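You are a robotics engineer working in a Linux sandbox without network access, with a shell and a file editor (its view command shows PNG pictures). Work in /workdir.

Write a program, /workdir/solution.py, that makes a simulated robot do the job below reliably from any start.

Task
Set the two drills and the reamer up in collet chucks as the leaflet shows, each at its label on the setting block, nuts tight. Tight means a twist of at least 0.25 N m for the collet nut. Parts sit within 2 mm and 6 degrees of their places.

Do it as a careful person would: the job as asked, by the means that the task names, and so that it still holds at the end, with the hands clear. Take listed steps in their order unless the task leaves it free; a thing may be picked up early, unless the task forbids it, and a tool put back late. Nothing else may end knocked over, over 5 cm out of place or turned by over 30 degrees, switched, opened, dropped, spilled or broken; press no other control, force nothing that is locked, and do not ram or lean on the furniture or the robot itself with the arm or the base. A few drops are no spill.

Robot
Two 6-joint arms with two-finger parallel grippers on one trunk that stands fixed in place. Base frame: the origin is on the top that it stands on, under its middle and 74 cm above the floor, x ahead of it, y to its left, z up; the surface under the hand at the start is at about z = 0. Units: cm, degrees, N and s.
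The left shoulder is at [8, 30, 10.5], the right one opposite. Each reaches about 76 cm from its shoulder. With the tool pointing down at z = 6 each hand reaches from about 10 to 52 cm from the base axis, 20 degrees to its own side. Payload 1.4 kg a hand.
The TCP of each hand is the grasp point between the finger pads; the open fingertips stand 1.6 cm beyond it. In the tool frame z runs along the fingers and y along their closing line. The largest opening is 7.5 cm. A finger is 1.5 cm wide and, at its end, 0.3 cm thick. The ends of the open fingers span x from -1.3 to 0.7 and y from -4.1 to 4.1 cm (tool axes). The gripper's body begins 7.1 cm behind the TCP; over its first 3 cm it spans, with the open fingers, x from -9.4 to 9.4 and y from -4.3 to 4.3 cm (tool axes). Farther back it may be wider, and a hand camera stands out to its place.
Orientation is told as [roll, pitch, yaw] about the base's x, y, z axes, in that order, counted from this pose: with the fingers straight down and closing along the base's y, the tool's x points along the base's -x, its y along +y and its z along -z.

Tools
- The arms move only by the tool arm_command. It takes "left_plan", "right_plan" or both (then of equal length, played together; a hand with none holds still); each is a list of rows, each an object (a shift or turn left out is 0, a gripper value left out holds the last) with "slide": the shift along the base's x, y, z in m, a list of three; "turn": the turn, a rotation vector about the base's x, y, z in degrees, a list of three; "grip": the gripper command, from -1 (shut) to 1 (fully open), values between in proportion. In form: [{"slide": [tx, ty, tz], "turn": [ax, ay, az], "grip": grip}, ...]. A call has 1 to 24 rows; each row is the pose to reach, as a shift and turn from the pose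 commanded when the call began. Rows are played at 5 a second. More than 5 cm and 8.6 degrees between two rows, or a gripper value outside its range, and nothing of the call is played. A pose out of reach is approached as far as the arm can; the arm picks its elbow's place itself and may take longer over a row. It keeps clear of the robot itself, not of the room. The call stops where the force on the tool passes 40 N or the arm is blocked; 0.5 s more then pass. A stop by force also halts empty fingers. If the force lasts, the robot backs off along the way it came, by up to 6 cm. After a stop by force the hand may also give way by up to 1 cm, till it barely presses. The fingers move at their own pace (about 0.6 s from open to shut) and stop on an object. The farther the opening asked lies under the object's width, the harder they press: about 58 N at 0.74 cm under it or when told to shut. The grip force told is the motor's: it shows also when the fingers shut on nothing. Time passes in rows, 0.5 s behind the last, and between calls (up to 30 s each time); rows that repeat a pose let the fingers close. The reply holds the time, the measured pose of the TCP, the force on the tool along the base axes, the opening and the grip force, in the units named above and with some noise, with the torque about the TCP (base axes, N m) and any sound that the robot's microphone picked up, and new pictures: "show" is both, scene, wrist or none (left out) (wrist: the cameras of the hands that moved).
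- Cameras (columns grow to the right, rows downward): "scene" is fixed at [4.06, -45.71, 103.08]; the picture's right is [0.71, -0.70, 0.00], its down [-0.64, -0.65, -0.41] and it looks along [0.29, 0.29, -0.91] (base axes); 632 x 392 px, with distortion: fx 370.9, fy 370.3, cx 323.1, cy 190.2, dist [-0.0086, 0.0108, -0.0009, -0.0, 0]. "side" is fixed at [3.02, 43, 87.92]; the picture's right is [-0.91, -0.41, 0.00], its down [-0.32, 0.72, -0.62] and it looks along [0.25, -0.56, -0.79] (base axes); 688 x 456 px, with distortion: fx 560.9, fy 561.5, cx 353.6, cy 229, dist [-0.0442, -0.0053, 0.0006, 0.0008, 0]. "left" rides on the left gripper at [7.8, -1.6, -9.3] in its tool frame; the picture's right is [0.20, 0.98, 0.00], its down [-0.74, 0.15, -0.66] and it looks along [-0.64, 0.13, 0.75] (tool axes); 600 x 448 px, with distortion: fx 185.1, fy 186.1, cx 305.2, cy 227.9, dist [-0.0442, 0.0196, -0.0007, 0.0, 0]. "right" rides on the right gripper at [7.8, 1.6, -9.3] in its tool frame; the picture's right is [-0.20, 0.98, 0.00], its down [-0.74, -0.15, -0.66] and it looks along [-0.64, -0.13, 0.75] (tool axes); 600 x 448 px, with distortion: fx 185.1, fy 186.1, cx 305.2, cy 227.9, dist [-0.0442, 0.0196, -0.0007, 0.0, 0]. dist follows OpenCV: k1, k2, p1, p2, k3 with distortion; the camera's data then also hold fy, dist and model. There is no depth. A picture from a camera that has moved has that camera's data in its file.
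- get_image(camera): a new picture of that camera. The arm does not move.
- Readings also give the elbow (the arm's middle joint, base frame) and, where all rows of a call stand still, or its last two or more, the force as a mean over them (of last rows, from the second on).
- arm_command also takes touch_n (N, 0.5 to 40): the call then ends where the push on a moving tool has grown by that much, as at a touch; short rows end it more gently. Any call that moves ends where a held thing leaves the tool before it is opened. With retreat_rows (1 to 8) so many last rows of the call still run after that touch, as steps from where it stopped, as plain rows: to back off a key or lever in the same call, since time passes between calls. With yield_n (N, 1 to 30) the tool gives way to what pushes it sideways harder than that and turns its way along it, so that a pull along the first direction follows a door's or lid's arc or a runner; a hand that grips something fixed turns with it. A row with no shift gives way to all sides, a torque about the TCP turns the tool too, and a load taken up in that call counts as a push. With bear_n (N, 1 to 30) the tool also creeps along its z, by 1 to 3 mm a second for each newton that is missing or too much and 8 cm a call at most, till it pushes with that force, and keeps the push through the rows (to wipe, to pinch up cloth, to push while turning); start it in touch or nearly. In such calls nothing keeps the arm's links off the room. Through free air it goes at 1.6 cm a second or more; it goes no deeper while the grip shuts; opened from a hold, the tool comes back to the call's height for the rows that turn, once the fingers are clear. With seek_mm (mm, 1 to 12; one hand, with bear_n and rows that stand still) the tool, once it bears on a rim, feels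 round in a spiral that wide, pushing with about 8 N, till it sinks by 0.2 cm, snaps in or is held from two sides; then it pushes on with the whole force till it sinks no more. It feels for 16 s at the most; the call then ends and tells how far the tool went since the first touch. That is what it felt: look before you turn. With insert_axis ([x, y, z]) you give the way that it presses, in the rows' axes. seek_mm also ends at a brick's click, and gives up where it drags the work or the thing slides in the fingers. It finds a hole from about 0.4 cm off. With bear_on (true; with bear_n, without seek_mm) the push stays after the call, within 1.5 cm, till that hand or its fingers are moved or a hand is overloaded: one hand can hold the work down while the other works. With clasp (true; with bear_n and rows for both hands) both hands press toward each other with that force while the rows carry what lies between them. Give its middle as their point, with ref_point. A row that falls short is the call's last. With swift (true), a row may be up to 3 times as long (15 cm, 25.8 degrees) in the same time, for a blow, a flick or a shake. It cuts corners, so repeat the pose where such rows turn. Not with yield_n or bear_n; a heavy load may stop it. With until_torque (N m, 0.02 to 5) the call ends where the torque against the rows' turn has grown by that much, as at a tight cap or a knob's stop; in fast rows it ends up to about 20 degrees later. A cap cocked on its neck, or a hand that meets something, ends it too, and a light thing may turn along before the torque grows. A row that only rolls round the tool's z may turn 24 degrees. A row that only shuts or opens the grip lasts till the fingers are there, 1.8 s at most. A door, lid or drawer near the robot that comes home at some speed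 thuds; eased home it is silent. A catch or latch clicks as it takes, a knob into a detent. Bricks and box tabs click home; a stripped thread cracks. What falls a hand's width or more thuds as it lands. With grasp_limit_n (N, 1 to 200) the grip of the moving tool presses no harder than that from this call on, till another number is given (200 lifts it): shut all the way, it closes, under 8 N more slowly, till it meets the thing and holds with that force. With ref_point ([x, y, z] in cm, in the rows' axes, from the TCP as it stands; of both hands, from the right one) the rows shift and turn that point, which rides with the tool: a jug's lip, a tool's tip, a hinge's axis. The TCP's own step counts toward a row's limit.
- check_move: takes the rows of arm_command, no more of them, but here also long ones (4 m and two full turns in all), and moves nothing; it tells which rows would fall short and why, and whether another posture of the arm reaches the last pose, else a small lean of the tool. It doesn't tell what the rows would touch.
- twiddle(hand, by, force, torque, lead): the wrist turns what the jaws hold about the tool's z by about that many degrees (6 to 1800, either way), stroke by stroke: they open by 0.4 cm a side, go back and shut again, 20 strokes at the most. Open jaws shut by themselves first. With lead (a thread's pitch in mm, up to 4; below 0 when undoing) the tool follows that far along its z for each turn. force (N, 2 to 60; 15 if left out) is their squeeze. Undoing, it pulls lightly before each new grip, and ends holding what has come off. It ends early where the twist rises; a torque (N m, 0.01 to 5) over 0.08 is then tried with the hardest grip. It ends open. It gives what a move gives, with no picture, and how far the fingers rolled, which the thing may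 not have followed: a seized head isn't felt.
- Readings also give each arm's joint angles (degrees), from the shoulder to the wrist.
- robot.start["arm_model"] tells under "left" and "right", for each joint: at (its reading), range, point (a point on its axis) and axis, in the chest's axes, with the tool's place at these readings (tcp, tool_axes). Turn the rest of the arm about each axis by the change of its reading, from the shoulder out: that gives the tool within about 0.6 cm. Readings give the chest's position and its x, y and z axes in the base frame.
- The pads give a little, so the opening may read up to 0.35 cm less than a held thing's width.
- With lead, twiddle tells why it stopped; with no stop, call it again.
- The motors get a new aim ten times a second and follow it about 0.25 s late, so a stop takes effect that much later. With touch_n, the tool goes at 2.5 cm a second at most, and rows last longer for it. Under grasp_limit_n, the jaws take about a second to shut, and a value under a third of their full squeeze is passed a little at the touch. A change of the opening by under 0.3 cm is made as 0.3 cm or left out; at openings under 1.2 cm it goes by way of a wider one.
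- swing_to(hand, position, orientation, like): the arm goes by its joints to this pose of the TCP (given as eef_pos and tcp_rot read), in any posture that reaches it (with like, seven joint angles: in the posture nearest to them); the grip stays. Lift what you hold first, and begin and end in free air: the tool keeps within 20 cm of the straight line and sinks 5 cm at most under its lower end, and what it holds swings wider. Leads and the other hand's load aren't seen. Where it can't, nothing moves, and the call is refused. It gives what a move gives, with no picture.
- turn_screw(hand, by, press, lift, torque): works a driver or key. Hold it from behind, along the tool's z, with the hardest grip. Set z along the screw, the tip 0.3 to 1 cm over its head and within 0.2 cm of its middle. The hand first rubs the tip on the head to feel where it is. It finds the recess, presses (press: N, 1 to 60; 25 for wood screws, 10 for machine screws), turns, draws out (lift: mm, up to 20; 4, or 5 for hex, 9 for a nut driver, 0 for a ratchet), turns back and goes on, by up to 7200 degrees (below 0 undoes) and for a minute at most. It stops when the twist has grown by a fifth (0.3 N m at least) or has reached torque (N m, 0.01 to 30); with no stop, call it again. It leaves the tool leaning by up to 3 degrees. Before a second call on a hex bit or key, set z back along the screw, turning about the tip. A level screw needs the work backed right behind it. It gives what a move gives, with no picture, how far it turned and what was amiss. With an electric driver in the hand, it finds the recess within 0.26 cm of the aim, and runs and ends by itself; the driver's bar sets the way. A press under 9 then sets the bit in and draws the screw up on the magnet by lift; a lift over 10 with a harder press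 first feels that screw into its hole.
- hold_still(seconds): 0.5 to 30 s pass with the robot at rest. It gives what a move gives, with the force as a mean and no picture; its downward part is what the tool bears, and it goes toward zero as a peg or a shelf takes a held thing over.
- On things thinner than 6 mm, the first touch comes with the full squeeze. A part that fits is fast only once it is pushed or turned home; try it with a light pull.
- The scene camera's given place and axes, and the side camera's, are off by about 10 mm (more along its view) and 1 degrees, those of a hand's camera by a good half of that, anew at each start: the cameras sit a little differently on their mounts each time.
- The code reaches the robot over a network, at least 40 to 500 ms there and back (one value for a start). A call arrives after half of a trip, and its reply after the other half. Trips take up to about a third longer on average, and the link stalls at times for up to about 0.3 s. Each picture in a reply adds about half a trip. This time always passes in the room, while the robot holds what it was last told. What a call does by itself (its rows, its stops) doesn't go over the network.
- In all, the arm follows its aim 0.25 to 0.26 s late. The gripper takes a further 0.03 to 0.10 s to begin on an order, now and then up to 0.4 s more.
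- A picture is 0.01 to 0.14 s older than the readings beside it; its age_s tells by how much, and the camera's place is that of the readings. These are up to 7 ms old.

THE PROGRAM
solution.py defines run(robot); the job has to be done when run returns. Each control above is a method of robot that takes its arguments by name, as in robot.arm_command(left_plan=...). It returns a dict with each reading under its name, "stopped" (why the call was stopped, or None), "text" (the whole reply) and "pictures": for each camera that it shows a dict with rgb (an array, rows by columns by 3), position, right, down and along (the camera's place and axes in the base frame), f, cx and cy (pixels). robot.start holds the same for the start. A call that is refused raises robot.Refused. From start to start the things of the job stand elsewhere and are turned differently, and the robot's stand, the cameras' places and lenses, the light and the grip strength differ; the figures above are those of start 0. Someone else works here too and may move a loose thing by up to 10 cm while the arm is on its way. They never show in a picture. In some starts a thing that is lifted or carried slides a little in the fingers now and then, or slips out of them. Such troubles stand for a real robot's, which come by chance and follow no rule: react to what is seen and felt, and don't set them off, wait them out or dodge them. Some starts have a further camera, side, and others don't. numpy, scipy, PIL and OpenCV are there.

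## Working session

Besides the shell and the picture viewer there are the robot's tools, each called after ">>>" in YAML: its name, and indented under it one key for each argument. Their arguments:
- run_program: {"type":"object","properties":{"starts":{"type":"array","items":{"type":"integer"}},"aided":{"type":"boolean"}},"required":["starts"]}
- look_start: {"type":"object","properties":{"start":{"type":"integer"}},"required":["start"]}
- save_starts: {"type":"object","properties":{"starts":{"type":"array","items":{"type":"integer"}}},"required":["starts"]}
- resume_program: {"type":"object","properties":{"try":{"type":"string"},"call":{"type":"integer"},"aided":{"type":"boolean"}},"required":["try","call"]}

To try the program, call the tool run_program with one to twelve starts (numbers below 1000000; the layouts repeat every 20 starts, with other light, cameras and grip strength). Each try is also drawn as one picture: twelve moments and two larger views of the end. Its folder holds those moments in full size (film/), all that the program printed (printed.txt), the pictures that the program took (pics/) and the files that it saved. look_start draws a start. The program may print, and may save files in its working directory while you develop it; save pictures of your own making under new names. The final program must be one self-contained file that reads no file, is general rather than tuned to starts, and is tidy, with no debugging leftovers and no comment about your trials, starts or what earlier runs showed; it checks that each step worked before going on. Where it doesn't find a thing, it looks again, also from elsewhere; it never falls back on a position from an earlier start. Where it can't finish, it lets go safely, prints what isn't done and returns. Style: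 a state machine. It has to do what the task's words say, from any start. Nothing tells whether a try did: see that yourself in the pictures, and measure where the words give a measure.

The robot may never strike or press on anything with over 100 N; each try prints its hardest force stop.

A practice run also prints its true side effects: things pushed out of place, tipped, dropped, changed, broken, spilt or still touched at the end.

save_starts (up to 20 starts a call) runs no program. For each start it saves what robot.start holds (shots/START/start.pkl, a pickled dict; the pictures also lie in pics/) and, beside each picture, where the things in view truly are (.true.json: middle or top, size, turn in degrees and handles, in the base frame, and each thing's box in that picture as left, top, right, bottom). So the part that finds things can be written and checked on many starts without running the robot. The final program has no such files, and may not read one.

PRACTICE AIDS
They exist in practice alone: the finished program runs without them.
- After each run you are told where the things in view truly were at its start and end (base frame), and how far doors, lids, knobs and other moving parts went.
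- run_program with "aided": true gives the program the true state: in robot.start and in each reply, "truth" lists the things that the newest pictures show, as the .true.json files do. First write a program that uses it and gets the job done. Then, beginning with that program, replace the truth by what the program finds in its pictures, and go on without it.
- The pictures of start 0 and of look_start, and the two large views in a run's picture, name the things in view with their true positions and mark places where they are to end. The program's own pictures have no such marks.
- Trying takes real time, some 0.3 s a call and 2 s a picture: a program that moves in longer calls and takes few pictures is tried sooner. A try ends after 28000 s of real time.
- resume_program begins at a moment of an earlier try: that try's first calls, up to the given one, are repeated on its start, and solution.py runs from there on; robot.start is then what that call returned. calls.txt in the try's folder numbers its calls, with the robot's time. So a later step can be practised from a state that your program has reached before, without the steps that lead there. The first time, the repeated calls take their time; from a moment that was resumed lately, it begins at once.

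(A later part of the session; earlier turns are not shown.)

```bash
cd /workdir && cat src/90_job.py
```

```text
# ---------------------------------------------------------------- the job, as a state machine

class State(Enum):
    (SURVEY, SEARCH, INSPECT, CHOOSE, APPROACH, GRASP, CARRY, INSERT, RELEASE, TIGHTEN,
     RECOVER, FINISH, PUSH) = range(13)


LOOKOUTS = {'right': (-55, -5, 40), 'left': (10, -30, -65)}
THREAD_PITCH, TIGHT_TORQUE, FULL_TURN, MOST_TURN = 0.15, 0.5, 1460, 2400
MOST_LOOKS, MOST_SETBACKS = 18, 20
GRIPPING, SLIDING, SLIPPING = (0.2, 0.08, 1), (0.12, 0.5, 2), (0.5, 1.0, 8)


class Job:
    """Each state is a method that does one step, checks it, and names the next state."""

    def __init__(self, robot):
        self.robot, self.cell = robot, Cell(robot)
        self.chart = Chart(self.cell)
        self.planner, self.scout = Planner(self.chart), Scout(self.chart)
        self.move = self.lead = self.watcher = None
        self.setbacks = self.setbacks_in_hand = 0
        self.state = State.SURVEY

    def run(self):
        while self.state:
            self.step()

    def step(self):
        try:
            self.state = getattr(self, self.state.name.lower())()
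        except (Setback, self.robot.Refused, np.linalg.LinAlgError) as trouble:
            print(f'{self.state.name.lower()}: {trouble}')
            self.setbacks += 1
            self.state = State.RECOVER

    def make_way(self, arm):
        self.watcher = None
        park(arm.other)

    def miss(self, part):
        """Give up the belief about where a part is, and have it searched for near its last place."""
        self.scout = Scout(self.chart, part.centre)
        self.chart.forget(part)

    def lose(self, part, why):
        self.miss(part)
        raise Setback(f'the {part.name} {why}')

    # ------------------------------------------------------------ looking for things

    def survey(self):
        cell = self.cell
        for arm in cell.arms:
            self.scout.add(cell.picture(arm.name))
        for arm in (cell.right, cell.left):
            for heading in LOOKOUTS[arm.name]:
                opening = 7.5 if heading == LOOKOUTS[arm.name][0] else 0
                travel(arm, facing_out(arm.side, heading, 24, 21, 12), opening, show='wrist')
                self.scout.add(cell.picture(arm.name))
            park(arm)
        self.scout.compare(cell.picture('scene'))
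        return State.SEARCH

    def peer_at(self, point, distance, views):
        """Add a picture of a point to some others, taken from elsewhere."""
        vantage = self.planner.vantage(point, distance, [view.eye for view in views])
        if vantage:
            arm, tool = vantage
            self.planner.shunned.append(tool)
            self.make_way(arm)
            travel(arm, tool, 7.5, show='wrist')
            views.append(self.cell.picture(arm.name))
            self.scout.add(views[-1])

    def search(self):
        scout, chart = self.scout, self.chart
        scout.find_fixtures()
        self.lead = scout.find_parts() if chart.block else None
        if self.lead is not None and len(scout.refuted) < MOST_LOOKS:
            return State.INSPECT
        if not chart.missing or scout.looks >= MOST_LOOKS:
            scout.conclude()
            return State.CHOOSE if chart.block else State.FINISH
        self.peer_at(scout.next_spot(), 16, [])
        return State.SEARCH

    def inspect(self):
        scout, place, views, margin = self.scout, self.lead, [], -1
        for _ in range(2):
            for _ in range(2):
                self.peer_at(place, 9, views)
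            if views:
                margin, part, guess = scout.examine(place, views)
            if not -0.3 < margin < 0.15:
                break
            place = guess @ part.shape.centre
        if margin > -scout.lenience:
            scout.accept(part, guess, views)
        else:
            scout.refuted.append((self.lead, margin))
        return State.SEARCH

    # ------------------------------------------------------------ moving a part

    def choose(self):
        chart = self.chart
        self.move, self.watcher, self.setbacks_in_hand = None, None, 0
        if chart.slack_nuts:
            return State.TIGHTEN
        level = min(len(chart.stack(station)) for station in range(3))
        if level == len(STEPS):
            return State.FINISH
        kinds = [kind for kind in dict.fromkeys(STEPS[level]) if chart.seats(kind)]
        for kind in sorted(kinds, key=lambda kind: chart.seats(kind)[0].place[1]):
            self.move = self.planner.transfer(kind)
            if self.move:
                return State.APPROACH
        cramped = [part for part in chart.loose if part.kind in kinds]
        self.move = next(filter(None, (self.planner.push(part) for part in cramped if not part.carrier)), None)
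        if self.move:
            return State.PUSH
        self.scout = Scout(chart)
        self.setbacks += 3
        if cramped:
            self.lose(cramped[0], 'cannot be taken as it seems to lie')
        raise Setback(f'no {kinds[0].name} has been found')

    def see_part(self):
        move = self.move
        if not self.chart.recognise(self.chart.look(move.arm), move.part, min(0.04 * self.setbacks, 0.16)):
            self.lose(move.part, 'is not where it was')

    def approach(self):
        move = self.move
        self.make_way(move.arm)
        travel(move.arm, backed(move.taking(), STAND_OFF), move.hold.opening + 0.3, show='wrist')
        self.see_part()
        self.setbacks += 0.5 * move.outdated
        return State.CHOOSE if move.outdated and self.setbacks < MOST_SETBACKS else State.GRASP

    def close_in(self):
        arm, goal = self.move.arm, self.move.taking()
        for _ in range(3):
            arm.glide(goal, 0.6, touch_n=10)
            if arm.pose.gap(goal)[0] < 0.25:
                break
        if arm.pose.gap(goal)[0] > 0.45:
            raise Setback(f'the hand does not get to the {self.move.part.name}')

    def push(self):
        move, planned = self.move, self.move.taking()
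        self.make_way(move.arm)
        travel(move.arm, backed(planned, STAND_OFF), 0, show='wrist')
        self.see_part()
        if planned.gap(move.taking())[0] > 1:
            raise Setback(f'the {move.part.name} lies otherwise than it seemed')
        self.close_in()
        move.arm.glide(move.taking().shifted(move.shift), 0.5, touch_n=8)
        self.lose(move.part, 'had to be pushed to where it can be taken')

    def grasp(self):
        move = self.move
        arm, part, hold = move.arm, move.part, move.hold
        arm.glide(backed(move.taking(), 2.5), opening=hold.opening, show='wrist')
        self.see_part()
        if angle(move.planned.axis, part.pose.axis) > 15:
            raise Setback(f'the {part.name} lies otherwise than it seemed')
        self.close_in()
        lift = self.planner.lift_for(part.kind, part.pose)
        arm.grip(0)
        if not hold.fits(arm.width):
            self.lose(part, 'is not between the fingers')
        held = arm.pose.inverse @ part.pose
        part.put(held.shifted(-Y * (held @ (Z * hold.height))[1]), np.zeros(6), arm.linkage)
        arm.held, part.hold = part, hold
        self.cell.kalman.loosen(part.slot, self.slide(*GRIPPING))
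        retreat(arm, Z, lift, lift, show='wrist')
        self.see_load(self.see_seat())
        return State.CARRY

    def slide(self, level, down, tilt):
        """How the part may have moved between the pads: by so many cm level and down, and so many degrees."""
        part = self.move.part
        R = part.placement.R
        spread = doubt(part.shape, R, 0, (0.6, tilt + 4 * self.move.droops, 0.6), 3, Z * part.hold.height)
        spread[:3, :3] = R.T @ np.diag((1, 0.2, 1)) @ self.move.arm.pose.R.T * (level, level, down)
        return spread

    def see_seat(self):
        """Pictures from the hand at work and from the one that looks on."""
        views = [self.chart.look(arm) for arm in (self.move.arm, self.watcher) if arm]
        for view, below in itertools.product(views, self.chart.stack(self.move.seat.station)):
            if norm(below.centre - view.eye) < 32:
                self.cell.measure(view, below, 0.45)
        return views

    def follow(self, views, least):
        """Whether all the pictures show the part where it is believed to be in the fingers."""
        return all([self.cell.measure(view, self.move.part, least) for view in views])

    def see_load(self, views):
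        """Measure how the part has moved in the fingers; of a thin tool only a view from the side tells that."""
        part, droops = self.move.part, self.move.droops
        thin = part.shape in TOOLS
        pivots = [Pose().turned(about(part.placement.R[1], degrees), Z * part.hold.height)
                  for degrees in (range(-30, 31, 10) if droops else (0,))]
        trials = ((SLIDING, 0.5), (SLIPPING, 0.45), (SLIDING, 0.3))[self.setbacks_in_hand > 0:]

        def seen(view):
            spins = part.spins if droops or view is views[0] else [Pose()]
            steps = [pivot @ spin for pivot in pivots for spin in spins]
            return any(self.cell.track(view, part, self.slide(*way), least, steps) for way, least in trials)

        self.follow(views[:thin], 0.4)
        if views[thin:] and not any([seen(view) for view in views[thin:]]):
            raise Setback(f'the {part.name} cannot be made out between the fingers')

    def watch(self):
        """Have the idle hand look on from the side."""
        move = self.move
        tool = move.seat.carrier and not self.watcher and self.planner.outpost(move)
        if tool:
            with suppress(Setback):
                travel(move.arm.other, tool, 7.5)
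                self.watcher = move.arm.other
                self.cell.kalman.loosen(move.part.slot, self.slide(*SLIDING))

    def carry(self):
        giving_up = self.setbacks_in_hand > 1 + (self.move.seat.carrier is not None)
        move = self.planner.destination(self.move, giving_up)
        if not move:
            raise Setback(f'the {self.move.part.name} cannot be set down as it is held')
        self.move = move
        self.make_way(move.arm)
        travel(move.arm, move.placing(move.seat.entry + 1.5), show='wrist')
        if move.part.shape in TOOLS or move.planned.axis[2] < 0.9:
            self.watch()
        self.see_load(self.see_seat())
        shifted = move.arm.pose.gap(move.placing(move.seat.entry + 1.5))[1] > 10
        self.setbacks_in_hand += 0.5 * shifted
        return State.CARRY if shifted and not giving_up else State.INSERT

    def lowest(self):
        """How far above its seat the part has to be let go, for the fingers to stay clear."""
        move = self.move
        room = Room(move.arm)
        return next((lift for lift in np.arange(0, move.seat.entry, 0.1)
                     if room.hand_gap(move.placing(lift), move.arm.width + 0.2) > 0.25), move.seat.entry - 1)

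    def line_up(self):
        """Hover just above the seat until the pictures show the part in line with it."""
        move = self.move
        for lift in (0.8, 0.4, 0.3, 0.3, 0.3):
            move.arm.glide(move.placing(move.seat.entry + lift), 0.6, show='wrist')
            views = self.see_seat()
            if not self.follow(views, 0.5):
                self.see_load(views)
            if lift < 0.5 and move.seat.misfit(move.part)[0] < 0.1:
                break
        if move.above > move.seat.entry + 2:
            raise Setback(f'the {move.part.name} cannot be brought to its seat')

    def depth(self):
        """By a new look: how far the part has gone into its seat; nothing if it is beside it."""
        move = self.move
        self.follow(self.see_seat(), 0.45)
        aside, above, _ = move.seat.misfit(move.part)
        return move.seat.entry - above if aside < 0.65 else 0.0

    def deep_enough(self, depth):
        """Whether the part may be let go; all but a nut slide home from part of the way."""
        return depth > (self.move.seat.entry - self.lowest() - 0.35 if self.move.part.shape is NUT else 1.6)

    def lower(self):
        """Lower the part, with a halt where it should have entered; whether it is down."""
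        move = self.move
        entry, lowest = move.seat.entry, self.lowest()
        lifts = [*np.arange(entry + 0.1, entry - 0.8, -0.2), *np.arange(entry - 1.1, lowest, -0.45)]
        lifts = [lift for lift in lifts if lift > lowest] + [lowest if lowest else -0.3]
        depth = entry - move.above
        for halt in (entry - 0.8, -1, -1, -1)[not self.watcher:]:
            goals = [move.placing(lift) for lift in lifts if halt < lift < move.above] or [move.arm.pose]
            move.arm.play(move.arm.postures(goals + goals[-1:]), touch_n=7, show='wrist')
            before, depth = depth, self.depth()
            if depth > entry - lowest - 0.35:
                return True
            if depth < max(before, 0) + 0.25:
                break
        return self.deep_enough(depth)

    def seek(self, millimetres):
        """Feel round for the hole; whether the part went in."""
        move, arm = self.move, self.move.arm
        axis = arm.reading.R @ arm.pose.R.T @ -move.seat.pose().axis
        arm.play([arm.linkage.q] * 2, bear_n=6, seek_mm=millimetres, insert_axis=axis.tolist(), show='wrist')
        arm.aim = arm.reading
        return self.deep_enough(self.depth())

    def back_out(self):
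        """Lift the part straight up until it is free, and see how the push has moved it in the fingers."""
        move = self.move
        lift = np.clip(move.seat.entry + 1 - move.above, 1, 9)
        retreat(move.arm, Z, lift, lift, show='wrist')
        self.watch()
        self.see_load(self.see_seat())

    def insert(self):
        move = self.move
        if not move.seat.carrier:
            move.arm.glide(move.placing(-0.4), 0.4, touch_n=6)
            return State.RELEASE
        for millimetres in (0, 0, 4, 0):
            self.line_up()
            if self.lower() or millimetres and self.seek(millimetres):
                return State.RELEASE
            self.back_out()
        raise Setback(f'the {move.part.name} does not go in')

    def see_seated(self):
        """Whether the hand that has let the part go sees it near its seat, and then the one that looks on."""
        arm, part = self.move.arm, self.move.part
        leeway = doubt(part.shape, part.placement.R, (0.15, 0.15, 0.5), 3)
        spins = part.spins[:None if self.move.seat.station is None else 1]
        fits = [self.cell.track(self.chart.look(arm), part, leeway, 0.35, spins)]
        if self.watcher:
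            with suppress(Setback):
                park(arm)
            fits.append(self.cell.track(self.chart.look(self.watcher), part, leeway, 0.35, spins))
        return all(fits) and (part.shape not in TOOLS or np.mean([fit.support for fit in fits]) > STANDING_TOOL)

    def release(self):
        move, chart = self.move, self.chart
        arm, part, seat = move.arm, move.part, move.seat
        arm.held = None
        if seat.carrier:
            chart.settle(part, seat)
            part.station = None
        else:
            chart.admit(part, seat.settled @ Pose(R=about(Z, move.spin)))
        arm.grip(move.hold.opening)
        withdraw(arm, 3.5, show='wrist')
        if not seat.carrier:
            self.see_part()
        elif not (self.see_seated() and chart.seated(part)):
            self.lose(part, 'does not sit in its place')
        if part.station is None:
            self.setbacks += 1
            self.planner.shunned.append(arm.pose)
        else:
            self.setbacks, self.planner.shunned, chart.overviews = 0, [], chart.overviews[-1:]
        return State.CHOOSE if self.setbacks <= MOST_SETBACKS else State.FINISH

    # ------------------------------------------------------------ tightening

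    def tighten(self):
        nut = self.chart.slack_nuts[0]
        chuck, plan = nut.carrier, self.planner.stroke(nut)
        if not plan:
            raise Setback('neither arm can turn the nut')
        arm, pitch, first, last = plan

        def tool(azimuth):
            return Pose(chuck.pose @ (Z * nut.placement.p[2])) @ NUT_HOLD.grasp(azimuth, pitch)

        def heading():
            return (first + last) / 2 + wrap(bearing(-arm.pose.R[:, 0]) - (first + last) / 2)

        def swing(end, step=7.8):
            count = int(abs(end - heading()) / step) + 1
            return arm.postures(map(tool, [*np.linspace(heading(), end, count + 1)[1:], end]))

        def turn(end, opening, step=7.8, **options):
            start = heading()
            reply = arm.play([arm.linkage.q] * 2 + swing(end, step), opening, 0.3, **options)
            if abs(arm.width - NUT_HOLD.width) > 0.25:
                raise Setback('the fingers do not have the nut')
            nut.turned += start - heading()
            sunk = THREAD_PITCH * np.clip(nut.turned, 0, FULL_TURN) / 360
            nut.placement = Pose(Z * (NUT_KIND.seat - sunk), nut.placement.R)
            return reply['stopped']

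        def screw_on():
            while not nut.tight and nut.turned < MOST_TURN:
                arm.play([arm.linkage.q] + swing(first), STROKE_OPENING, 0.3)
                squeeze, step = (0.35, 7.8) if nut.turned < FULL_TURN - 250 else (0.6, 4)
                stopped = turn(last, NUT_HOLD.width - squeeze, step, until_torque=0.3)
                while stopped and not nut.tight and heading() > last - 3:
                    turn(heading() - 3, 0)
                    nut.tight = arm.torque[2] > TIGHT_TORQUE

        def screw_off():
            nut.tight = False
            for _ in range(int((nut.turned + 90) / (first - last)) + 1):
                arm.play([arm.linkage.q] + swing(last), STROKE_OPENING, 0.3)
                turn(first, 0, until_torque=1.2)

        self.make_way(arm)
        middle = (first + last) / 2
        self.planner.shunned.append(backed(tool(middle), STROKE_STAND_OFF))
        travel(arm, backed(tool(middle), STROKE_STAND_OFF), STROKE_OPENING + 0.6, show='wrist')
        self.cell.measure(self.chart.look(arm), chuck, 0.4)
        arm.glide(tool(middle), 1.0, opening=STROKE_OPENING)
        screw_on()
        if nut.turned < FULL_TURN / 2:
            screw_off()
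            screw_on()
        arm.grip(STROKE_OPENING + 0.6)
        withdraw(arm, 3.5, show='wrist')
        if not nut.tight:
            nut.station, nut.turned = None, 0.0
            raise Setback('the nut does not take the thread')
        return State.CHOOSE

    # ------------------------------------------------------------ when something goes wrong

    def recover(self):
        move, cell = self.move, self.cell
        if self.setbacks > MOST_SETBACKS + 4:
            return State.FINISH
        if move and move.arm.held and move.hold.fits(move.arm.width):
            return self.recover_in_hand()
        self.move = None
        if move and move.arm.held:
            self.miss(move.part)
            move.arm.held = None
        elif move and move.part in self.chart.loose:
            self.planner.shunned.append(move.taking())
        if move and move.part in self.chart.missing:
            cell.take(self.robot.hold_still(seconds=2))
            self.scout.add(cell.picture(move.arm.name))
        for arm in cell.arms:
            if arm.pose.p[2] < 14 or Room(arm, alone=True).gap(arm.linkage.q, arm.width) < 1:
                arm.grip(min(arm.width + 1.2, 7.5))
                withdraw(arm, 5)
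        if self.setbacks > MOST_SETBACKS:
            return State.FINISH
        if not self.chart.missing:
            return State.CHOOSE
        for arm in cell.arms:
            park(arm)
        self.scout.compare(cell.picture('scene'))
        return State.SEARCH

    def recover_in_hand(self):
        """Lift the part clear, to try another way to a seat or to put it down."""
        move = self.move
        self.setbacks_in_hand += 1
        self.planner.shunned.append(move.placing(0))
        if self.setbacks_in_hand < 5 and Room(move.arm, alone=True).gap(move.arm.linkage.q, move.arm.width) < 0.5:
            lift = np.clip(move.seat.entry + 1 - move.above, 1, 9)
            retreat(move.arm, Z, lift, lift)
        return State.CARRY

    def finish(self):
        for station, colour in enumerate(('red', 'blue', 'yellow')):
            stack = self.chart.stack(station)
            undone = [f'no {step[station].name} is set in' for step in STEPS[len(stack):]]
            if undone or not stack[-1].tight:
                print(f'Not done at the {colour} label:', ', '.join(undone) or 'the nut is not tight')
        for arm in self.cell.arms:
            with suppress(Setback, self.robot.Refused):
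                if arm.held:
                    arm.held, height = None, (arm.held.pose @ arm.held.shape.corners)[:, 2].min()
                    arm.glide(arm.pose.shifted(-Z * height), 0.5, touch_n=6)
                    arm.grip(min(arm.width + 2, 7.5))
                    withdraw(arm, 5)
                park(arm)


def run(robot):
    Job(robot).run()
```

```bash
cd /workdir && cat dev/nv.py && cat dev/replay.py && cat dev/build.sh && cat dev/job.py
```

```text
# nv.py RUN least : novelty for logged examinations of an old run
exec(open('/workdir/dev/replay.py').read())
import re
def rebuilt(run,call):
    L=load(run); notes=open('/workdir/runs/%s/notes.txt'%run).read()
    ins=max(int(c) for c in re.findall(r'\[(\d+)\] == INSPECT',notes) if int(c)<call)
    scenes=[i for i in range(1,call) if list(L[i][2].get('pictures') or {})==['scene']]
    first=min(int(c) for c in re.findall(r'\[(\d+)\] == APPROACH',notes))
    mask=vars(at(run,min(c for c in cks(run) if c>first))[0].chart)['overview'][1]
    job,rp=at(run,ins); cell=job.cell; sc=job.scout
    def view(i):
        o=L[i][2]; j=max(k for k in range(i+1) if 'left_eef_pos' in L[k][2]); cell.take(dict(L[j][2],pictures=o['pictures'])); return list(cell.views.values())[0]
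    sc.views=[]; sc.hints=[]
    if call>first:
        job.chart.overviews=[(view(scenes[0]),mask)]; sc.compare(view(scenes[-1]))
    views=[job.chart.bearings(view(i)) for i in range(ins+1,call+1) if L[i][2].get('pictures')]
    return job,views,L
if __name__=='__main__':
  for run in sys.argv[2:]:
    notes=open('/workdir/runs/%s/notes.txt'%run).read(); done=[]
    for c,place,rating,name,where in re.findall(r'\[(\d+)\]   examine \[([^\]]*)\] \d (\S+) ([a-z ]+) \[([^\]]*)\]',notes):
        c=int(c); place=np.array(place.split(),float); where=np.array(where.split(),float)
        if float(rating)<float(sys.argv[1]) or sum(n==name and norm(w-where)<4 for n,w in done)>=2: continue
        done.append((name,where))
        job,views,L=rebuilt(run,c); sc=job.scout
        if sc.change is None or not job.chart.missing: continue
        r,part,guess=sc.examine(place,views); sc.fit(part,guess,views)
        T=[t for t in next(o['truth'] for n,k,o in L[c::-1] if o.get('truth') and any(t['name'].endswith(part.name) for t in o['truth'])) if t['name'].endswith(part.name)]
        print(run[-3:],c,part.name,part.centre,'tilt %.0f'%angle(part.pose.axis,Z),'was',rating,'now %.2f'%r,'nov',np.round(sc.novelty(part),2),'off %.1f'%min(norm(part.centre-t['centre']) for t in T),'hint',[round(float(apart(h,part.centre))) for h in sc.hints],flush=True)
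# offline replay of a logged run from a checkpoint
exec(open('/workdir/dev/lib.py').read())
os.makedirs('/tmp/rp',exist_ok=True); os.chdir('/tmp/rp')
exec(open('/workdir/dev/rec.py').read())
_out=sys.stdout
class Stop(Exception): pass
class Replay:
    class Refused(Exception): pass
    def __init__(s,run,call): s.L=load(run); s.i=call; s.start=s.L[call][2]; s.until=10**9
    def __getattr__(s,name):
        def call(**kw):
            s.i+=1
            if s.i>s.until or s.i>=len(s.L): raise Stop()
            n,k,o=s.L[s.i]
            if n!=name: raise Stop('diverged at %d: %s vs %s'%(s.i,name,n))
            return o
        return call
def at(run,call):
    LOG.clear(); rp=Replay(run,call); r=Rec(rp)
    job=restore(r,run,call); job.robot=job.cell.robot=r; job.cell.take(r.start); return job,rp
def cks(run): return sorted(int(os.path.basename(f)[:-4]) for f in glob.glob('/workdir/runs/%s/ck/*.pkl'%run))
def seen(run,call):
    """job at the last checkpoint before the call, with the arms and picture of that call (no measurements)"""
    job,rp=at(run,max(c for c in cks(run) if c<call))
    for i in range(rp.i+1,call+1):
        if 'time' in rp.L[i][2] or rp.L[i][2].get('pictures'): job.cell.take(dict(rp.L[i][2],pictures=rp.L[i][2].get('pictures') if i==call else None)); LOG.append(rp.L[i])
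    return job
def out(ims,cols): sheet(ims,cols,'/workdir/v/o.png')
#!/bin/bash
# build.sh job.py ['python line' ...] -> solution.py with recorder ; build.sh final -> clean
cd /workdir
if [ "$1" = final ]; then cat src/*.py > solution.py; else cat src/*.py dev/rec.py dev/$1 > solution.py; shift; for l in "$@"; do echo "$l" >> solution.py; done; fi
python3 -m py_compile solution.py
RESUME=None; LIMIT=None
def _wrap(cls,name,after):
    f=getattr(cls,name)
    def g(self,*a,**k):
        out=f(self,*a,**k); after(self,out,*a,**k); return out
    setattr(cls,name,g)
def _fit(f): return 'sup %.2f len %d off %.1f'%(f.support,f.length,norm(f.offset)) if f else 'NOFIT'
_wrap(Cell,'track',lambda s,o,view,thing,*a,**k: note('  track',view.camera.name[0],desc(thing),_fit(o)))
def _load(s,o,*a,**k): note('  load',np.round(s.move.seat.misfit(s.move.part),2),o if o is not None else '','F',s.move.arm.force,'w',s.move.arm.width)
for _n in ('line_up','depth'): _wrap(Job,_n,_load)
_wrap(Job,'seek',lambda s,o,mm: note('!seek',mm,o))
_wrap(Job,'back_out',lambda s,o: note('!back',desc(s.move.part)))
_wrap(Job,'watch',lambda s,o: note('  watch',s.watcher and s.watcher.camera.pose.p-s.move.seat.place))
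_wrap(Job,'tighten',lambda s,o: note('  turned',[(round(p.turned),p.tight) for p in s.chart.parts[9:]]))
_wrap(Scout,'compare',lambda s,o,v: note('  hints',s.hints))
_wrap(Scout,'accept',lambda s,o,part,*a: note('  accept',desc(part),part.right_way))
_wrap(Chart,'resemblance',lambda s,o,view,part: note('  resemblance',part.name,o))
_wrap(Scout,'examine',lambda s,o,place,views: note('  examine',place,len(views),o[0],*((o[1].name,o[2]@o[1].shape.centre,'tilt %.0f'%angle(o[2].axis,Z)) if o[1] else ())))
_wrap(Job,'peer_at',lambda s,o,point,d,views: note('  peer',point,'from',views and views[-1].eye))
_wrap(Planner,'destination',lambda s,o,m,g: o and o.seat is not m.seat and note('!other seat',o.seat.station,bool(o.seat.carrier)))
def _moved(s,o,*a,**k):
    if k.get('touch_n') or k.get('until_torque') and o['stopped'] or k.get('bear_n'): st(s,'  play')
_wrap(Arm,'play',_moved)
_wrap(Arm,'grip',lambda s,o,*a,**k: st(s,'  grip'))
_print=print
def print(*a,**k):
    if 'file' not in k: note('!!',*a)
    _print(*a,**k)
def main(r):
    if r.start['time']>1:
        job=restore(r,*RESUME); job.robot=job.cell.robot=r; job.cell.take(r.start)
    else: job=Job(r)
    while job.state:
        checkpoint(job); s=job.state; t=time.process_time()
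        note('==',s.name,'t=%.0f'%last()['time'],'cpu=%.0f'%t)
        job.step()
        if s.name in('SURVEY','SEARCH') and job.state is not State.SEARCH:
            for th in job.cell.things[1:]: note('   ',desc(th))
        if s is State.CHOOSE and job.state is State.APPROACH:
            m=job.move; note('   plan',m.arm.name,desc(m.part),'->',m.seat.station,'pitch %.0f'%np.degrees(np.arctan2(-m.grasp.R[2,0],-m.grasp.R[2,2])),'tilt %.0f'%angle(m.taking().axis,-Z))
        save_log()
        if LIMIT and LIMIT(job): break
    import resource; note('END t=%.0f cpu=%.0f rss=%d'%(last()['time'],time.process_time(),resource.getrusage(0).ru_maxrss/1000))
DROP=0; SEED=0; _J=[None]; _rng=[None]; _dropped=[]
_play=Arm.play
def _dropping(s,postures,opening=None,*a,**k):
    job=_J[0]
    if DROP and s.held and job.state is State.CARRY and len(postures)>4 and _dropped.count(s.held)<1 and _rng[0].random()<DROP:
        n=int(_rng[0].integers(1,len(postures))); held,s.held=s.held,None; _dropped.append(held)
        _play(s,postures[:n]); note('!drop',held.name,held.centre,n,len(postures))
        _play(s,postures[n:]+postures[-1:]*2,s.width+1.5,1.0); s.held=held
        return _play(s,postures[-1:]*3,0,*a,**k)
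    return _play(s,postures,opening,*a,**k)
Arm.play=_dropping
_step=Job.step
def _stepping(s):
    if _J[0] is None: _rng[0]=np.random.default_rng(SEED+int(abs(last()['right_contact_force'][0]*1000+last()['left_eef_pos'][0]*100)))
    _J[0]=s; _step(s)
Job.step=_stepping
```

```bash
cd /workdir && cat src/70_chart.py src/80_plans.py
```

```text
# ---------------------------------------------------------------- keeping track of things

class Part(Thing):
    """A chuck, collet, tool or nut."""

    def __init__(self, kalman, kind):
        super().__init__(kalman, kind.name, kind.shape, Pose(), np.zeros(6))
        self.kind = kind
        self.hold = None       # how the fingers have it
        self.station = None    # the label at which it has been set in
        self.turned = 0.0      # how far a nut has been screwed on
        self.tight = False
        self.right_way = 0.0   # the evidence that it is believed the right way round

    @property
    def spins(self):
        """The turns about its axis that a picture from afar does not tell apart."""
        return [Pose(R=about(Z, spin)) for spin in ((0, 26, -26, 52, -52, 78, -78) if self.shape is CHUCK else (0,))]


@dataclass
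class Seat:
    """Where a part is to be set down: in the block, in a chuck, or for a while on the bench."""
    placement: Pose
    entry: float = 0.5
    spins: tuple = tuple(range(0, 360, 15))
    carrier: Thing = None
    station: int = None
    settled: Pose = None    # on the bench: how the part ends when it is let go

    def pose(self, spin=0, lift=0.0):
        pose = self.carrier.pose @ self.placement if self.carrier else self.placement
        return Pose(pose.p + Z * lift, pose.R @ about(Z, spin))

    @property
    def place(self):
        return self.pose().p

    def misfit(self, part):
        """How far a part is beside the seat, how far above it, and how much it leans."""
        seat, pose = self.pose(), part.pose
        return apart(pose.p, seat.p), (pose.p - seat.p)[2], angle(pose.axis, seat.axis)

    def holds(self, part):
        aside, above, lean = self.misfit(part)
        return aside < 0.7 and abs(above) < (1.2 if part.shape in TOOLS else 0.4) and lean < 7


class Chart:
    """The block, the stands and the parts, as far as they have been found."""

    def __init__(self, cell):
        self.cell = cell
        self.fixed, self.overviews = {}, []
        self.parts = [Part(cell.kalman, kind) for step in STEPS for kind in step]

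    @property
    def block(self):
        return self.fixed.get(BLOCK)

    @property
    def loose(self):
        return [part for part in self.parts if part.station is None and part in self.cell.things]

    @property
    def missing(self):
        return [part for part in self.parts if part not in self.cell.things]

    @property
    def slack_nuts(self):
        return [part for part in self.parts if part.kind is NUT_KIND and part.station is not None and not part.tight]

    def stack(self, station):
        """The parts set in at a label, from the chuck upward."""
        return [part for part in self.parts if part.station == station and station is not None]

    def seats(self, kind):
        """The empty seats that are ready for a part of this kind."""
        seats = []
        for station in range(3):
            stack = self.stack(station)
            if self.block and len(stack) < len(STEPS) and STEPS[len(stack)][station] is kind:
                socket = Pose(((station - 1) * SOCKET_PITCH, 0, BLOCK_TOP - SHANK))
                seats.append(Seat(Pose(Z * kind.seat), kind.entry, carrier=stack[0], station=station) if stack else
                             Seat(socket, kind.entry, (0, 180), self.block, station))
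        return sorted(seats, key=lambda seat: seat.place[1])

    def perches(self, kind):
        """Where a chuck can wait in an empty socket, turned so that its flange rests on the rails."""
        rise, spins = BLOCK.RAIL_TOP - BLOCK_TOP, tuple(spin for spin in Seat.spins if spin % 180)
        return [Seat(seat.placement.shifted(Z * rise), seat.entry - rise, spins, self.block)
                for seat in self.seats(kind) if kind is CHUCK_KIND]

    def berths(self, kind):
        """Every place where a part of this kind may stand in something."""
        return self.holes(kind.shape) + self.seats(kind) + self.perches(kind)

    def vacant(self, seats, but=None):
        return [seat for seat in seats
                if all(apart(part.pose.p, seat.place) > 2 for part in self.loose if part is not but)]

    def holes(self, shape):
        """Where a part of this shape may stand in a stand."""
        stand = self.fixed.get(CHUCK_STAND if shape is CHUCK else TOOL_STAND)
        holes = CHUCK_HOLES if shape is CHUCK else TOOL_HOLES if shape in TOOLS else COLLET_HOLES
        return [Seat(Pose(hole), carrier=stand) for hole in holes] if stand and shape is not NUT else []

    def ground(self, points):
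        """The height of whatever stands on the bench at these points."""
        heights = np.zeros(len(points))
        for thing in self.cell.things:
            for solid in thing.shape.solids if thing.shape not in (LEAFLET, WALL) else ():
                heights = np.maximum(heights, Solid(thing.pose @ solid.corners).tops(points * (1, 1, 0)))
        return heights

    def at_rest(self, shape, pose):
        """Whether a shape lies or stands level, on the bench or on something flat."""
        lowest, ground = (pose @ shape.corners)[:, 2].min(), self.ground((pose @ shape.centre)[None])[0]
        return min(lowest, abs(lowest - ground)) < 0.3 and abs(pose.axis[2] - nearest_rest(shape, pose.R).pose.axis[2]) < 0.03

    def handy(self, places, radius):
        """Which places lie within a radius of the block and on this side of the wall."""
        walls = [thing.pose.local(places)[..., 1] < -1 for thing in self.cell.things if thing.shape is WALL]
        return np.all([apart(places, self.block.centre) < radius, *walls], 0)

    def admit(self, part, pose):
        """Enter a part at a found pose; an upright one stands in a hole or on the bench."""
        shape, upright = part.shape, pose.axis[2] > 0.99
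        self.cell.things = [thing for thing in self.cell.things if thing is not part]
        lean = vec(1, 1, 0) * (2 if shape is CHUCK or shape in TOOLS else 0.2)
        berth = min((berth for berth in self.berths(part.kind) if apart(berth.place, pose.p) < 1.6),
                    key=lambda berth: norm(berth.place - pose.p), default=None)
        if upright and berth:
            R = berth.carrier.pose.R.T @ pose.R
            part.put(Pose(berth.placement.p, R), doubt(shape, R, (0.12, 0.12, 0.03), lean, 12, Z), berth.carrier)
        elif upright and pose.p[2] < 0.5:
            part.put(Pose(pose.p * (1, 1, 0), pose.R), doubt(shape, pose.R, (0.5, 0.5, 0.03), lean, 12))
        else:
            rise, tilt = (0.15 if shape is CHUCK else 0.06, 2) if self.at_rest(shape, pose) else (0.4, 8)
            part.put(pose, doubt(shape, pose.R, (0.5, 0.5, rise), (tilt, tilt, 8), 12))
        self.cell.things.append(part)

    def settle(self, part, seat):
        """Enter a part as standing in a seat; a perched chuck keeps its spin."""
        placement = seat.placement
        if seat.station is None:
            R = seat.carrier.pose.R.T @ part.pose.R
            placement = Pose(placement.p, turning(R[:, 2], Z) @ R)
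        part.put(placement, doubt(part.shape, placement.R, (0.08, 0.08, 0.03), 0.5, 2), seat.carrier)
        part.station = seat.station

    def seated(self, part):
        """Whether a part is found standing in one of its seats, as which it is then entered."""
        for seat in self.seats(part.kind) + self.perches(part.kind):
            if seat.holds(part):
                self.settle(part, seat)
                return True
        return False

    def forget(self, thing):
        if thing in self.cell.things:
            self.cell.things.remove(thing)
        if thing in self.parts:
            thing.put(thing.pose, np.zeros(6))
            thing.station, thing.turned, thing.tight, thing.right_way = None, 0.0, False, 0.0
        else:
            del self.fixed[thing.shape]

    def bearings(self, view):
        """Correct the camera's place by the fingers and by the large things in its picture."""
        for arm in self.cell.arms:
            if view.camera is arm.camera:
                self.cell.measure(view, arm.hand, 0.55)
        for thing in sorted(self.fixed.values(), key=lambda thing: norm(thing.centre - view.camera.pose.p)):
            if thing.shape is not LEAFLET:
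                self.cell.measure(view, thing, 0.55)
        view.posture = self.cell.posture
        return view

    def look(self, arm):
        return self.bearings(self.cell.picture(arm.name))

    def resemblance(self, view, part):
        """How well the colours in a picture agree with a part's believed place; a tool may mirror any colour."""
        score = likeness([Sight(self.cell, view, [part])], part.shape, part.pose.R, part.pose.p[None])[0]
        return max(score, 0) if part.shape in TOOLS else score

    def read_ends(self, view, part):
        """Turn the belief about a nut or a lying tool round if the pictures so far show it the other way."""
        if part.shape is NUT or part.shape in TOOLS and part.pose.axis[2] < 0.95:
            part.right_way += (knurling if part.shape is NUT else fluting)(self.cell, view, part)
            if part.right_way < -0.2:
                self.admit(part, part.pose @ Pose(2 * part.shape.centre, about(X, 180)))
                part.right_way *= -1

    def recognise(self, view, part, lenience):
        """Whether a close picture shows a loose part at about its place, which it then corrects."""
        leeway = doubt(part.shape, part.pose.R, (0.8, 0.8, 0.05), (2, 2, 6), 8)
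        fit = self.cell.track(view, part, leeway, 0.3 - lenience / 3, part.spins)
        if not fit or fit.support + self.resemblance(view, part) < part.kind.least + 0.1 - lenience:
            return False
        self.read_ends(view, part)
        return True


# ---------------------------------------------------------------- choosing how to take and place a part

PITCHES = (8, 15, 25, 35, 45, 53, 60, 75, 90, 105, 118, 128, 140, 155, 170,
           -15, -35, -50, -60, -75, -90, -110, -130, -142, -155)
STAND_OFF, LEAST_GAP, TIGHT_GAP, TIGHT_PLAY = 5.5, 0.3, 0.08, 0.9
STROKE_OPENING, STROKE_STAND_OFF = NUT_HOLD.width + 1.2, 2.5


@cache
def adjusted(shape, hold, pitch, hand):
    """A hold, moved along the part until the fingers miss the rest of it; None if they never do."""
    for rise in (0, 0.3, 0.6, 0.9):
        moved = replace(hold, height=hold.height + rise)
        clouds = [moved.grasp(azimuth, pitch).local(shape.cloud) for azimuth in (0, 45, 90)]
        if hand.gaps(np.vstack(clouds), hold.width + (0.9 if hold.width < 4.3 else 1.3)).min() > 0.28:
            return moved
    return None


def grasps(shape, hold, pose, hand):
    """The grasps that come from above, each no deeper than what the part rests on allows."""
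    first = bearing(-pose.R[2]) if abs(pose.axis[2]) < 0.95 else 0
    tips, floor = hand.extremes(hold.opening)[0], max((pose @ shape.corners)[:, 2].min(), 0)
    for azimuth, pitch in itertools.product(first + np.arange(0, 360, 15), (90, -90) if hold.roll else PITCHES):
        tool = pose @ hold.grasp(azimuth, pitch)
        if tool.axis[2] < -0.45 and abs(tool.R[2, 1]) < 0.55:
            depth = round(hold.depth + max(floor + 0.15 - (tool @ tips)[:, 2].min(), 0) / -tool.axis[2], 1)
            fitted = depth < 1.55 and adjusted(shape, replace(hold, depth=depth), pitch, hand)
            if fitted:
                yield fitted, azimuth, pitch


def strain(arm, tools):
    """A cost for how near some tool poses bring an arm to its limits."""
    postures = [arm.linkage.joints_for(tool) for tool in tools]
    least = min(map(slack, postures))
    if least < 2.5:
        return np.inf
    return 3 / least + 0.5 * (postures[0][5] / 100) ** 2 + 0.5 * ((postures[0][4] - 90) / 50) ** 2


def crowding(room, tools, width, least=LEAST_GAP):
    """A cost for how near some tool poses bring an arm to other things and to its own foot."""
    postures = [room.arm.linkage.joints_for(tool) for tool in tools]
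    gap = min(room.gap(q, width) for q in postures)
    if gap < least:
        return np.inf
    return max(0.7 / gap - 0.35, 0) + 6 * max(2.2 - min(room.own_gaps(q, width)[0] for q in postures), 0)


def cheapest(options):
    """Of (first cost, functions for further costs, item), the least total cost and its item."""
    best = np.inf, None
    for cost, further, item in sorted(options, key=lambda option: option[0]):
        for each in further:
            cost += each() if cost < best[0] else 0
        if cost < best[0]:
            best = cost, item
    return best


@dataclass
class Transfer:
    """One arm takes a part with a grasp and sets it down in a seat."""
    arm: Arm
    part: Part
    hold: Hold
    grasp: Pose
    seat: Seat
    planned: Pose
    spin: float = 0.0

    def taking(self):
        """The grasp follows the part's place and axis, but not its spin."""
        pose = self.part.pose
        return Pose(pose.p, turning(self.planned.axis, pose.axis) @ self.planned.R) @ self.grasp

    def placing(self, lift):
        return self.seat.pose(self.spin, lift) @ self.part.placement.inverse

    @property
    def above(self):
        return self.seat.misfit(self.part)[1]

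    @property
    def droops(self):
        """Whether the part's weight may swing it between the pads."""
        return self.part.shape is CHUCK and self.planned.axis[2] < 0.9

    @property
    def outdated(self):
        """Whether the part lies otherwise than planned for; the spin of a lying one is too unsure to count."""
        pose = self.part.pose
        distance, degrees = self.planned.gap(pose)
        return distance > 1 or (degrees if pose.axis[2] > 0.9 else angle(pose.axis, self.planned.axis)) > 8


@dataclass
class Push:
    """One arm shifts a part with its shut fingertips, from a pose behind the part's centre."""
    arm: Arm
    part: Part
    behind: Pose
    shift: np.ndarray

    def taking(self):
        return self.behind.shifted(self.part.centre)


class Planner:
    """Chooses arms, grasps, resting places and viewpoints, shunning the tool poses that have failed."""

    def __init__(self, chart):
        self.chart, self.cell = chart, chart.cell
        self.shunned = []

    def shun(self, tool):
        return sum(2 * np.exp(-norm(np.divide(tool.gap(other), (4, 25))) ** 2) for other in self.shunned)

    def effort(self, arm, tools):
        cost = strain(arm, tools)
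        return cost + self.shun(tools[0]) if cost < np.inf else cost

    def lift_for(self, kind, pose):
        """How far a part has to rise to be free of its hole and of the bench."""
        if any(norm(berth.place - pose.p) < 1 for berth in self.chart.berths(kind)):
            return 5.2 if kind is CHUCK_KIND else 4.2
        return 2.5

    def takings(self, part, pose, holds, least_gap=LEAST_GAP):
        """Ways to take a part: a first cost, a function for the cost of crowding, the arm, the hold and its angles."""
        lift, options = self.lift_for(part.kind, pose), []
        for arm in self.cell.arms:
            room = Room(arm, [part], alone=True)
            for hold, azimuth, pitch in (each for basic in holds for each in grasps(part.shape, basic, pose, arm.hand.shape)):
                tool = pose @ hold.grasp(azimuth, pitch)
                tools = [tool, backed(tool, 2.5), backed(tool, STAND_OFF), tool.shifted(Z * lift)]
                cost = self.effort(arm, tools) + abs(tool.R[2, 1]) * (pose.axis[2] < 0.9) + 2 * (hold.play == TIGHT_PLAY)
                cost += abs(hold.height - part.shape.centre[2]) / 4
                if cost < np.inf:
                    options.append((cost, cache(partial(crowding, room, tools, hold.opening, least_gap)), arm, hold, azimuth, pitch))
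        return options

    def placing(self, room, seat, grasp, hold, least_gap=LEAST_GAP):
        """The least cost of setting down a part that is grasped so, and the spin for it."""
        options = []
        for spin in seat.spins:
            low, high = (seat.pose(spin, lift) @ grasp for lift in (0, seat.entry + 1.5))
            tools = [low, high, backed(low, 3.5)]
            cost = self.effort(room.arm, tools) if low.axis[2] < 0.1 else np.inf
            options.append((cost, [partial(crowding, room, tools, hold.opening, least_gap)], spin))
        return cheapest(options)

    def room_at(self, arm, part, seat):
        return Room(arm, [part, *self.chart.stack(seat.station)], alone=True)

    def direct(self, part, pose, seat, takings):
        """The least cost of bringing a part from a pose to a seat in one go, and the way to do it."""
        rooms, options = {arm: self.room_at(arm, part, seat) for arm in self.cell.arms}, []

        @cache
        def placing(arm, hold, azimuth, pitch):
            return self.placing(rooms[arm], seat, hold.grasp(azimuth, pitch), hold)[0]

        for cost, crowded, arm, hold, azimuth, pitch in takings:
            grasp = hold.grasp(azimuth, pitch)
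            slant = abs(pitch - 10) if seat.carrier else angle(pose.R @ grasp.axis, -Z)
            further = crowded, partial(placing, arm, hold, azimuth if len(seat.spins) < 3 else 0, pitch)
            options.append((cost + min(slant / 35, slant / 100 + 0.9) ** 2, further[::-1 if seat.carrier else 1],
                            Transfer(arm, part, hold, grasp, seat, pose)))
        return cheapest(options)

    def free_spots(self, part, near):
        """Some free spots in the middle of the bench, the roomiest and nearest first."""
        spots = grid((18, 44), (-50, 26), 4)
        free = np.minimum(Room(self.cell.right, [part], alone=True).tree.query(spots + 2 * Z)[0], 11)
        order = np.argsort(np.linalg.norm(spots - near, axis=1) / 8 - free)
        chosen = []
        for spot in spots[order][free[order] > 6.5]:
            if len(chosen) < 6 and all(norm(spot - other) > 9 for other in chosen):
                chosen.append(spot)
        return chosen

    def rests(self, part, leans):
        """Seats on the bench: upright; lying, let go with the upper end raised by each of the leans; upside down."""
        shape = part.shape
        spots = self.free_spots(part, (part.centre + self.chart.block.centre) / 2)
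        lying = nearest_rest(shape, ON_SIDE).pose.R

        def resting(spot, R):
            return Pose(spot - (R @ shape.centre) * (1, 1, 0) - Z * (shape.corners @ R[2]).min(), R)

        def standing(R):
            poses = [resting(spot, R) for spot in spots if shape is NUT or shape in COLLETS]
            return [Seat(pose, settled=pose) for pose in poses]

        yield from standing(np.eye(3))
        for lean, spot, heading in itertools.product(leans, spots, range(0, 360, 45)):
            let_go, settled = (resting(spot, about(Z, heading) @ about(X, -each) @ lying) for each in (lean, 0))
            yield Seat(let_go, settled=settled)
        yield from standing(about(X, 180))

    def onward(self, part, pose, seats):
        """The cheapest move from a pose into one of the seats; the earlier ones are preferred."""
        best, takings = (np.inf, None), self.takings(part, pose, part.kind.holds[:1])
        for rank, seat in enumerate(self.chart.vacant(seats, part)):
            extra = 1.2 * rank + 1.5 * (seat.station is None)
            if extra < best[0]:
                cost, transfer = self.direct(part, pose, seat, takings)
                best = min(best, (cost + extra, transfer), key=lambda option: option[0])
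        return best

    def relay(self, part):
        """A first leg to a rest on the bench from which the part can be brought further, or which has more room."""
        holds = [*part.kind.holds, *(replace(hold, play=TIGHT_PLAY) for hold in part.kind.holds)]
        takings = self.takings(part, part.pose, holds, TIGHT_GAP)
        seats = self.chart.perches(part.kind) or self.chart.seats(part.kind)
        inverted, best = part.pose.axis[2] < -0.7, (np.inf, None)
        for rest in self.rests(part, (0, -12, -24) if inverted else (0,)):
            first, transfer = self.direct(part, part.pose, rest, takings)
            if first < best[0]:
                second = min(self.onward(part, rest.settled, seats)[0], 30) + rest.pose().gap(rest.settled)[1] / 20
                best = min(best, (first + second, transfer), key=lambda option: option[0])
                if best[0] < 7 or second < 4:
                    break
        return best[1]

    def transfer(self, kind):
        """The next move toward setting in a part of this kind, or None. Fallen ones go first."""
        seats = self.chart.seats(kind) + self.chart.perches(kind)
        parts = [part for part in self.chart.loose if part.kind is kind]
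        parts.sort(key=lambda part: apart(part.centre, self.chart.block.centre))
        fallen = [part for part in parts if part.pose.axis[2] < 0.9 or part.pose.p[2] > 1.2]
        for group in [[part] for part in fallen] + [[part for part in parts if part not in fallen]]:
            options = (self.onward(part, part.pose, seats) for part in group)
            transfer = min(options, key=lambda option: option[0], default=(0, None))[1]
            if transfer:
                return transfer
        return next(filter(None, map(self.relay, parts)), None)

    def push(self, part):
        """A push that brings a part from where it cannot be taken toward where it can, or None."""
        shape, pose, options = part.shape, part.pose, []
        cloud, rooms = pose @ shape.cloud, [Room(arm, [part], alone=True) for arm in self.cell.arms]
        aim = Pose(part.centre - Z * min(part.centre[2] - cloud[:, 2].min() - 0.35, 0.5))
        angles = itertools.product((0, 90, -90), range(0, 360, 30), (0, 20, 35, 50, 60, -25))
        tools = [aim @ Hold(0, 1.55, 0, roll).grasp(azimuth, pitch) for roll, azimuth, pitch in angles]

        @cache
        def prospect(*shift):
            gaps = [rooms[0].load_gap(shape, pose.shifted(vec(*shift) * share + Z * 0.3)) for share in np.linspace(0, 1, 9)]
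            if min(gaps) < min(gaps[0], 0) - 0.2:
                return np.inf
            takings = self.takings(part, pose.shifted(shift), part.kind.holds)
            return min(cheapest((cost, [crowded], None) for cost, crowded, *_ in takings)[0], 9) + norm(vec(*shift)) / 4

        for room, tool, heading in itertools.product(rooms, tools, bearing(pose.axis) + np.arange(0, 360, 30)):
            way = about(Z, heading) @ X
            starts = (tool.shifted(-way * back) for back in np.arange(0.5, shape.reach + 2.5, 0.5))
            start = strain(room.arm, [tool]) < np.inf and next(
                (start for start in starts if room.arm.hand.shape.gaps(start.local(cloud), 0).min() > 0.3), None)
            for shift in (way * 3, way * 7) if start else ():
                start = start.shifted(Z * max(0.25 - (start @ HandShape.TIP.corners)[:, 2].min(), 0))
                stops = [start, start.shifted(shift / 2), start.shifted(shift), backed(start, STAND_OFF)]
                further = partial(crowding, room, stops, 0, 0.2), partial(prospect, *shift)
                options.append((self.effort(room.arm, stops), further, Push(room.arm, part, start.shifted(-part.centre), shift)))
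        return cheapest(options)[1]

    def destination(self, move, giving_up):
        """The move, with a seat and a spin for the part as it now lies in the fingers: as planned, or any other."""
        part, chart = move.part, self.chart
        others = chart.vacant(chart.seats(part.kind) + chart.perches(part.kind), part) if move.seat.carrier else []
        for seat in itertools.chain([] if giving_up else [move.seat, *others], self.rests(part, (0, 15, 30, 45, 60, 90))):
            room = self.room_at(move.arm, part, seat)
            room.load = None
            finer = replace(seat, spins=range(0, 360, 5)) if seat.spins == Seat.spins else seat
            spin = self.placing(room, finer, part.placement.inverse, move.hold, TIGHT_GAP)[1]
            if spin is not None:
                return replace(move, seat=seat, spin=spin)
        return None

    def stroke(self, nut):
        """The arm, the pitch and the first and last azimuth of the widest stroke for turning a nut."""
        options, centre = [], Pose(nut.pose.p)
        for arm in self.cell.arms:
            room = Room(arm, self.chart.stack(nut.station), alone=True)
            azimuths = bearing(nut.centre - foot(arm.side)) + np.arange(-100, 101, 10)
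            for pitch in (0, 8, 15, 25, 35, 45):
                span = []
                for azimuth in azimuths:
                    tools = [centre.shifted(Z * lift) @ NUT_HOLD.grasp(azimuth, pitch) for lift in (0.3, -0.7)]
                    free = strain(arm, tools) < 1.6 and crowding(room, tools, STROKE_OPENING) < 0.6
                    span = span[-15:] + [azimuth] if free else []
                    if len(span) > 3:
                        middle = centre @ NUT_HOLD.grasp(np.mean(span), pitch)
                        cost = pitch / 6 - len(span) + 2 * self.effort(arm, [backed(middle, STROKE_STAND_OFF)])
                        options.append((cost, (), (arm, pitch, span[-1], span[0])))
        return cheapest(options)[1]

    def vantage(self, point, distance, eyes):
        """An arm and a tool pose from which to see a point, unlike the earlier eyes if that can be."""
        around = point + ring(1.2, 0.5, 6)[:, :3]
        options = []

        def covered(eye):
            return 6 * self.cell.behind_things(eye, around).mean()

        for arm in self.cell.arms:
            room = Room(arm, alone=True)
            for azimuth, pitch, more in itertools.product(range(0, 360, 20), (0, 15, 30, 45, 60), (0, 4, 10, 20)):
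                tool = Pose(point) @ Hold(0, distance + more, 0).grasp(azimuth, pitch)
                eye = tool @ arm.camera.placement.p
                alike = sum(max(1 - angle(eye - point, other - point) / 45, 0) for other in eyes)
                cost = self.effort(arm, [tool]) + 3 * alike + pitch / 40 + more / 8 if tool.p[2] > 11.5 else np.inf
                options.append((cost, [partial(covered, eye), partial(crowding, room, [tool], 7.5, 1.2)], (arm, tool)))
        return cheapest(options)[1]

    def outpost(self, move):
        """A tool pose from which the idle hand sees a part over its seat, across the view of the hand that holds it."""
        holder, arm, seat = move.arm, move.arm.other, move.seat
        point = seat.pose(0, seat.entry + 1).p
        upright, sight = point + np.outer((-0.5, 0.5, 1.5, 2.5), Z), bearing(holder.camera.pose.p - point)
        room, own, options = Room(arm), [move.part, *self.chart.stack(seat.station)], []
        others = [part.centre - point for part in self.chart.parts if part.station is not None and part not in own]

        def covered(eye):
            in_line = any(abs(cross(unit(eye - point), other)[2]) < 2.2 for other in others)
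            return 1.5 * in_line + 6 * (self.cell.behind_things(eye, upright, own) | holder.hides(eye, upright)).mean()

        def in_the_way(tool):
            gap = min(room.hand_gap(tool.shifted(way * 6), 7.5) for way in (Z, holder.pose.axis))
            return 0 if gap > 1 else np.inf

        for azimuth, pitch, distance in itertools.product(range(0, 360, 15), (35, 45, 55, 62), (11, 14, 18, 24)):
            tool = Pose(point) @ Hold(0, distance, 0).grasp(azimuth, pitch)
            eye = tool @ arm.camera.placement.p
            cost = self.effort(arm, [tool]) + 5 * np.cos((bearing(eye - point) - sight) * DEG) ** 2
            further = partial(covered, eye), partial(crowding, room, [tool], 7.5, 2), partial(in_the_way, tool)
            options.append((cost + distance / 8 - pitch / 60 + 1, further, tool))
        return cheapest(options)[1]
```

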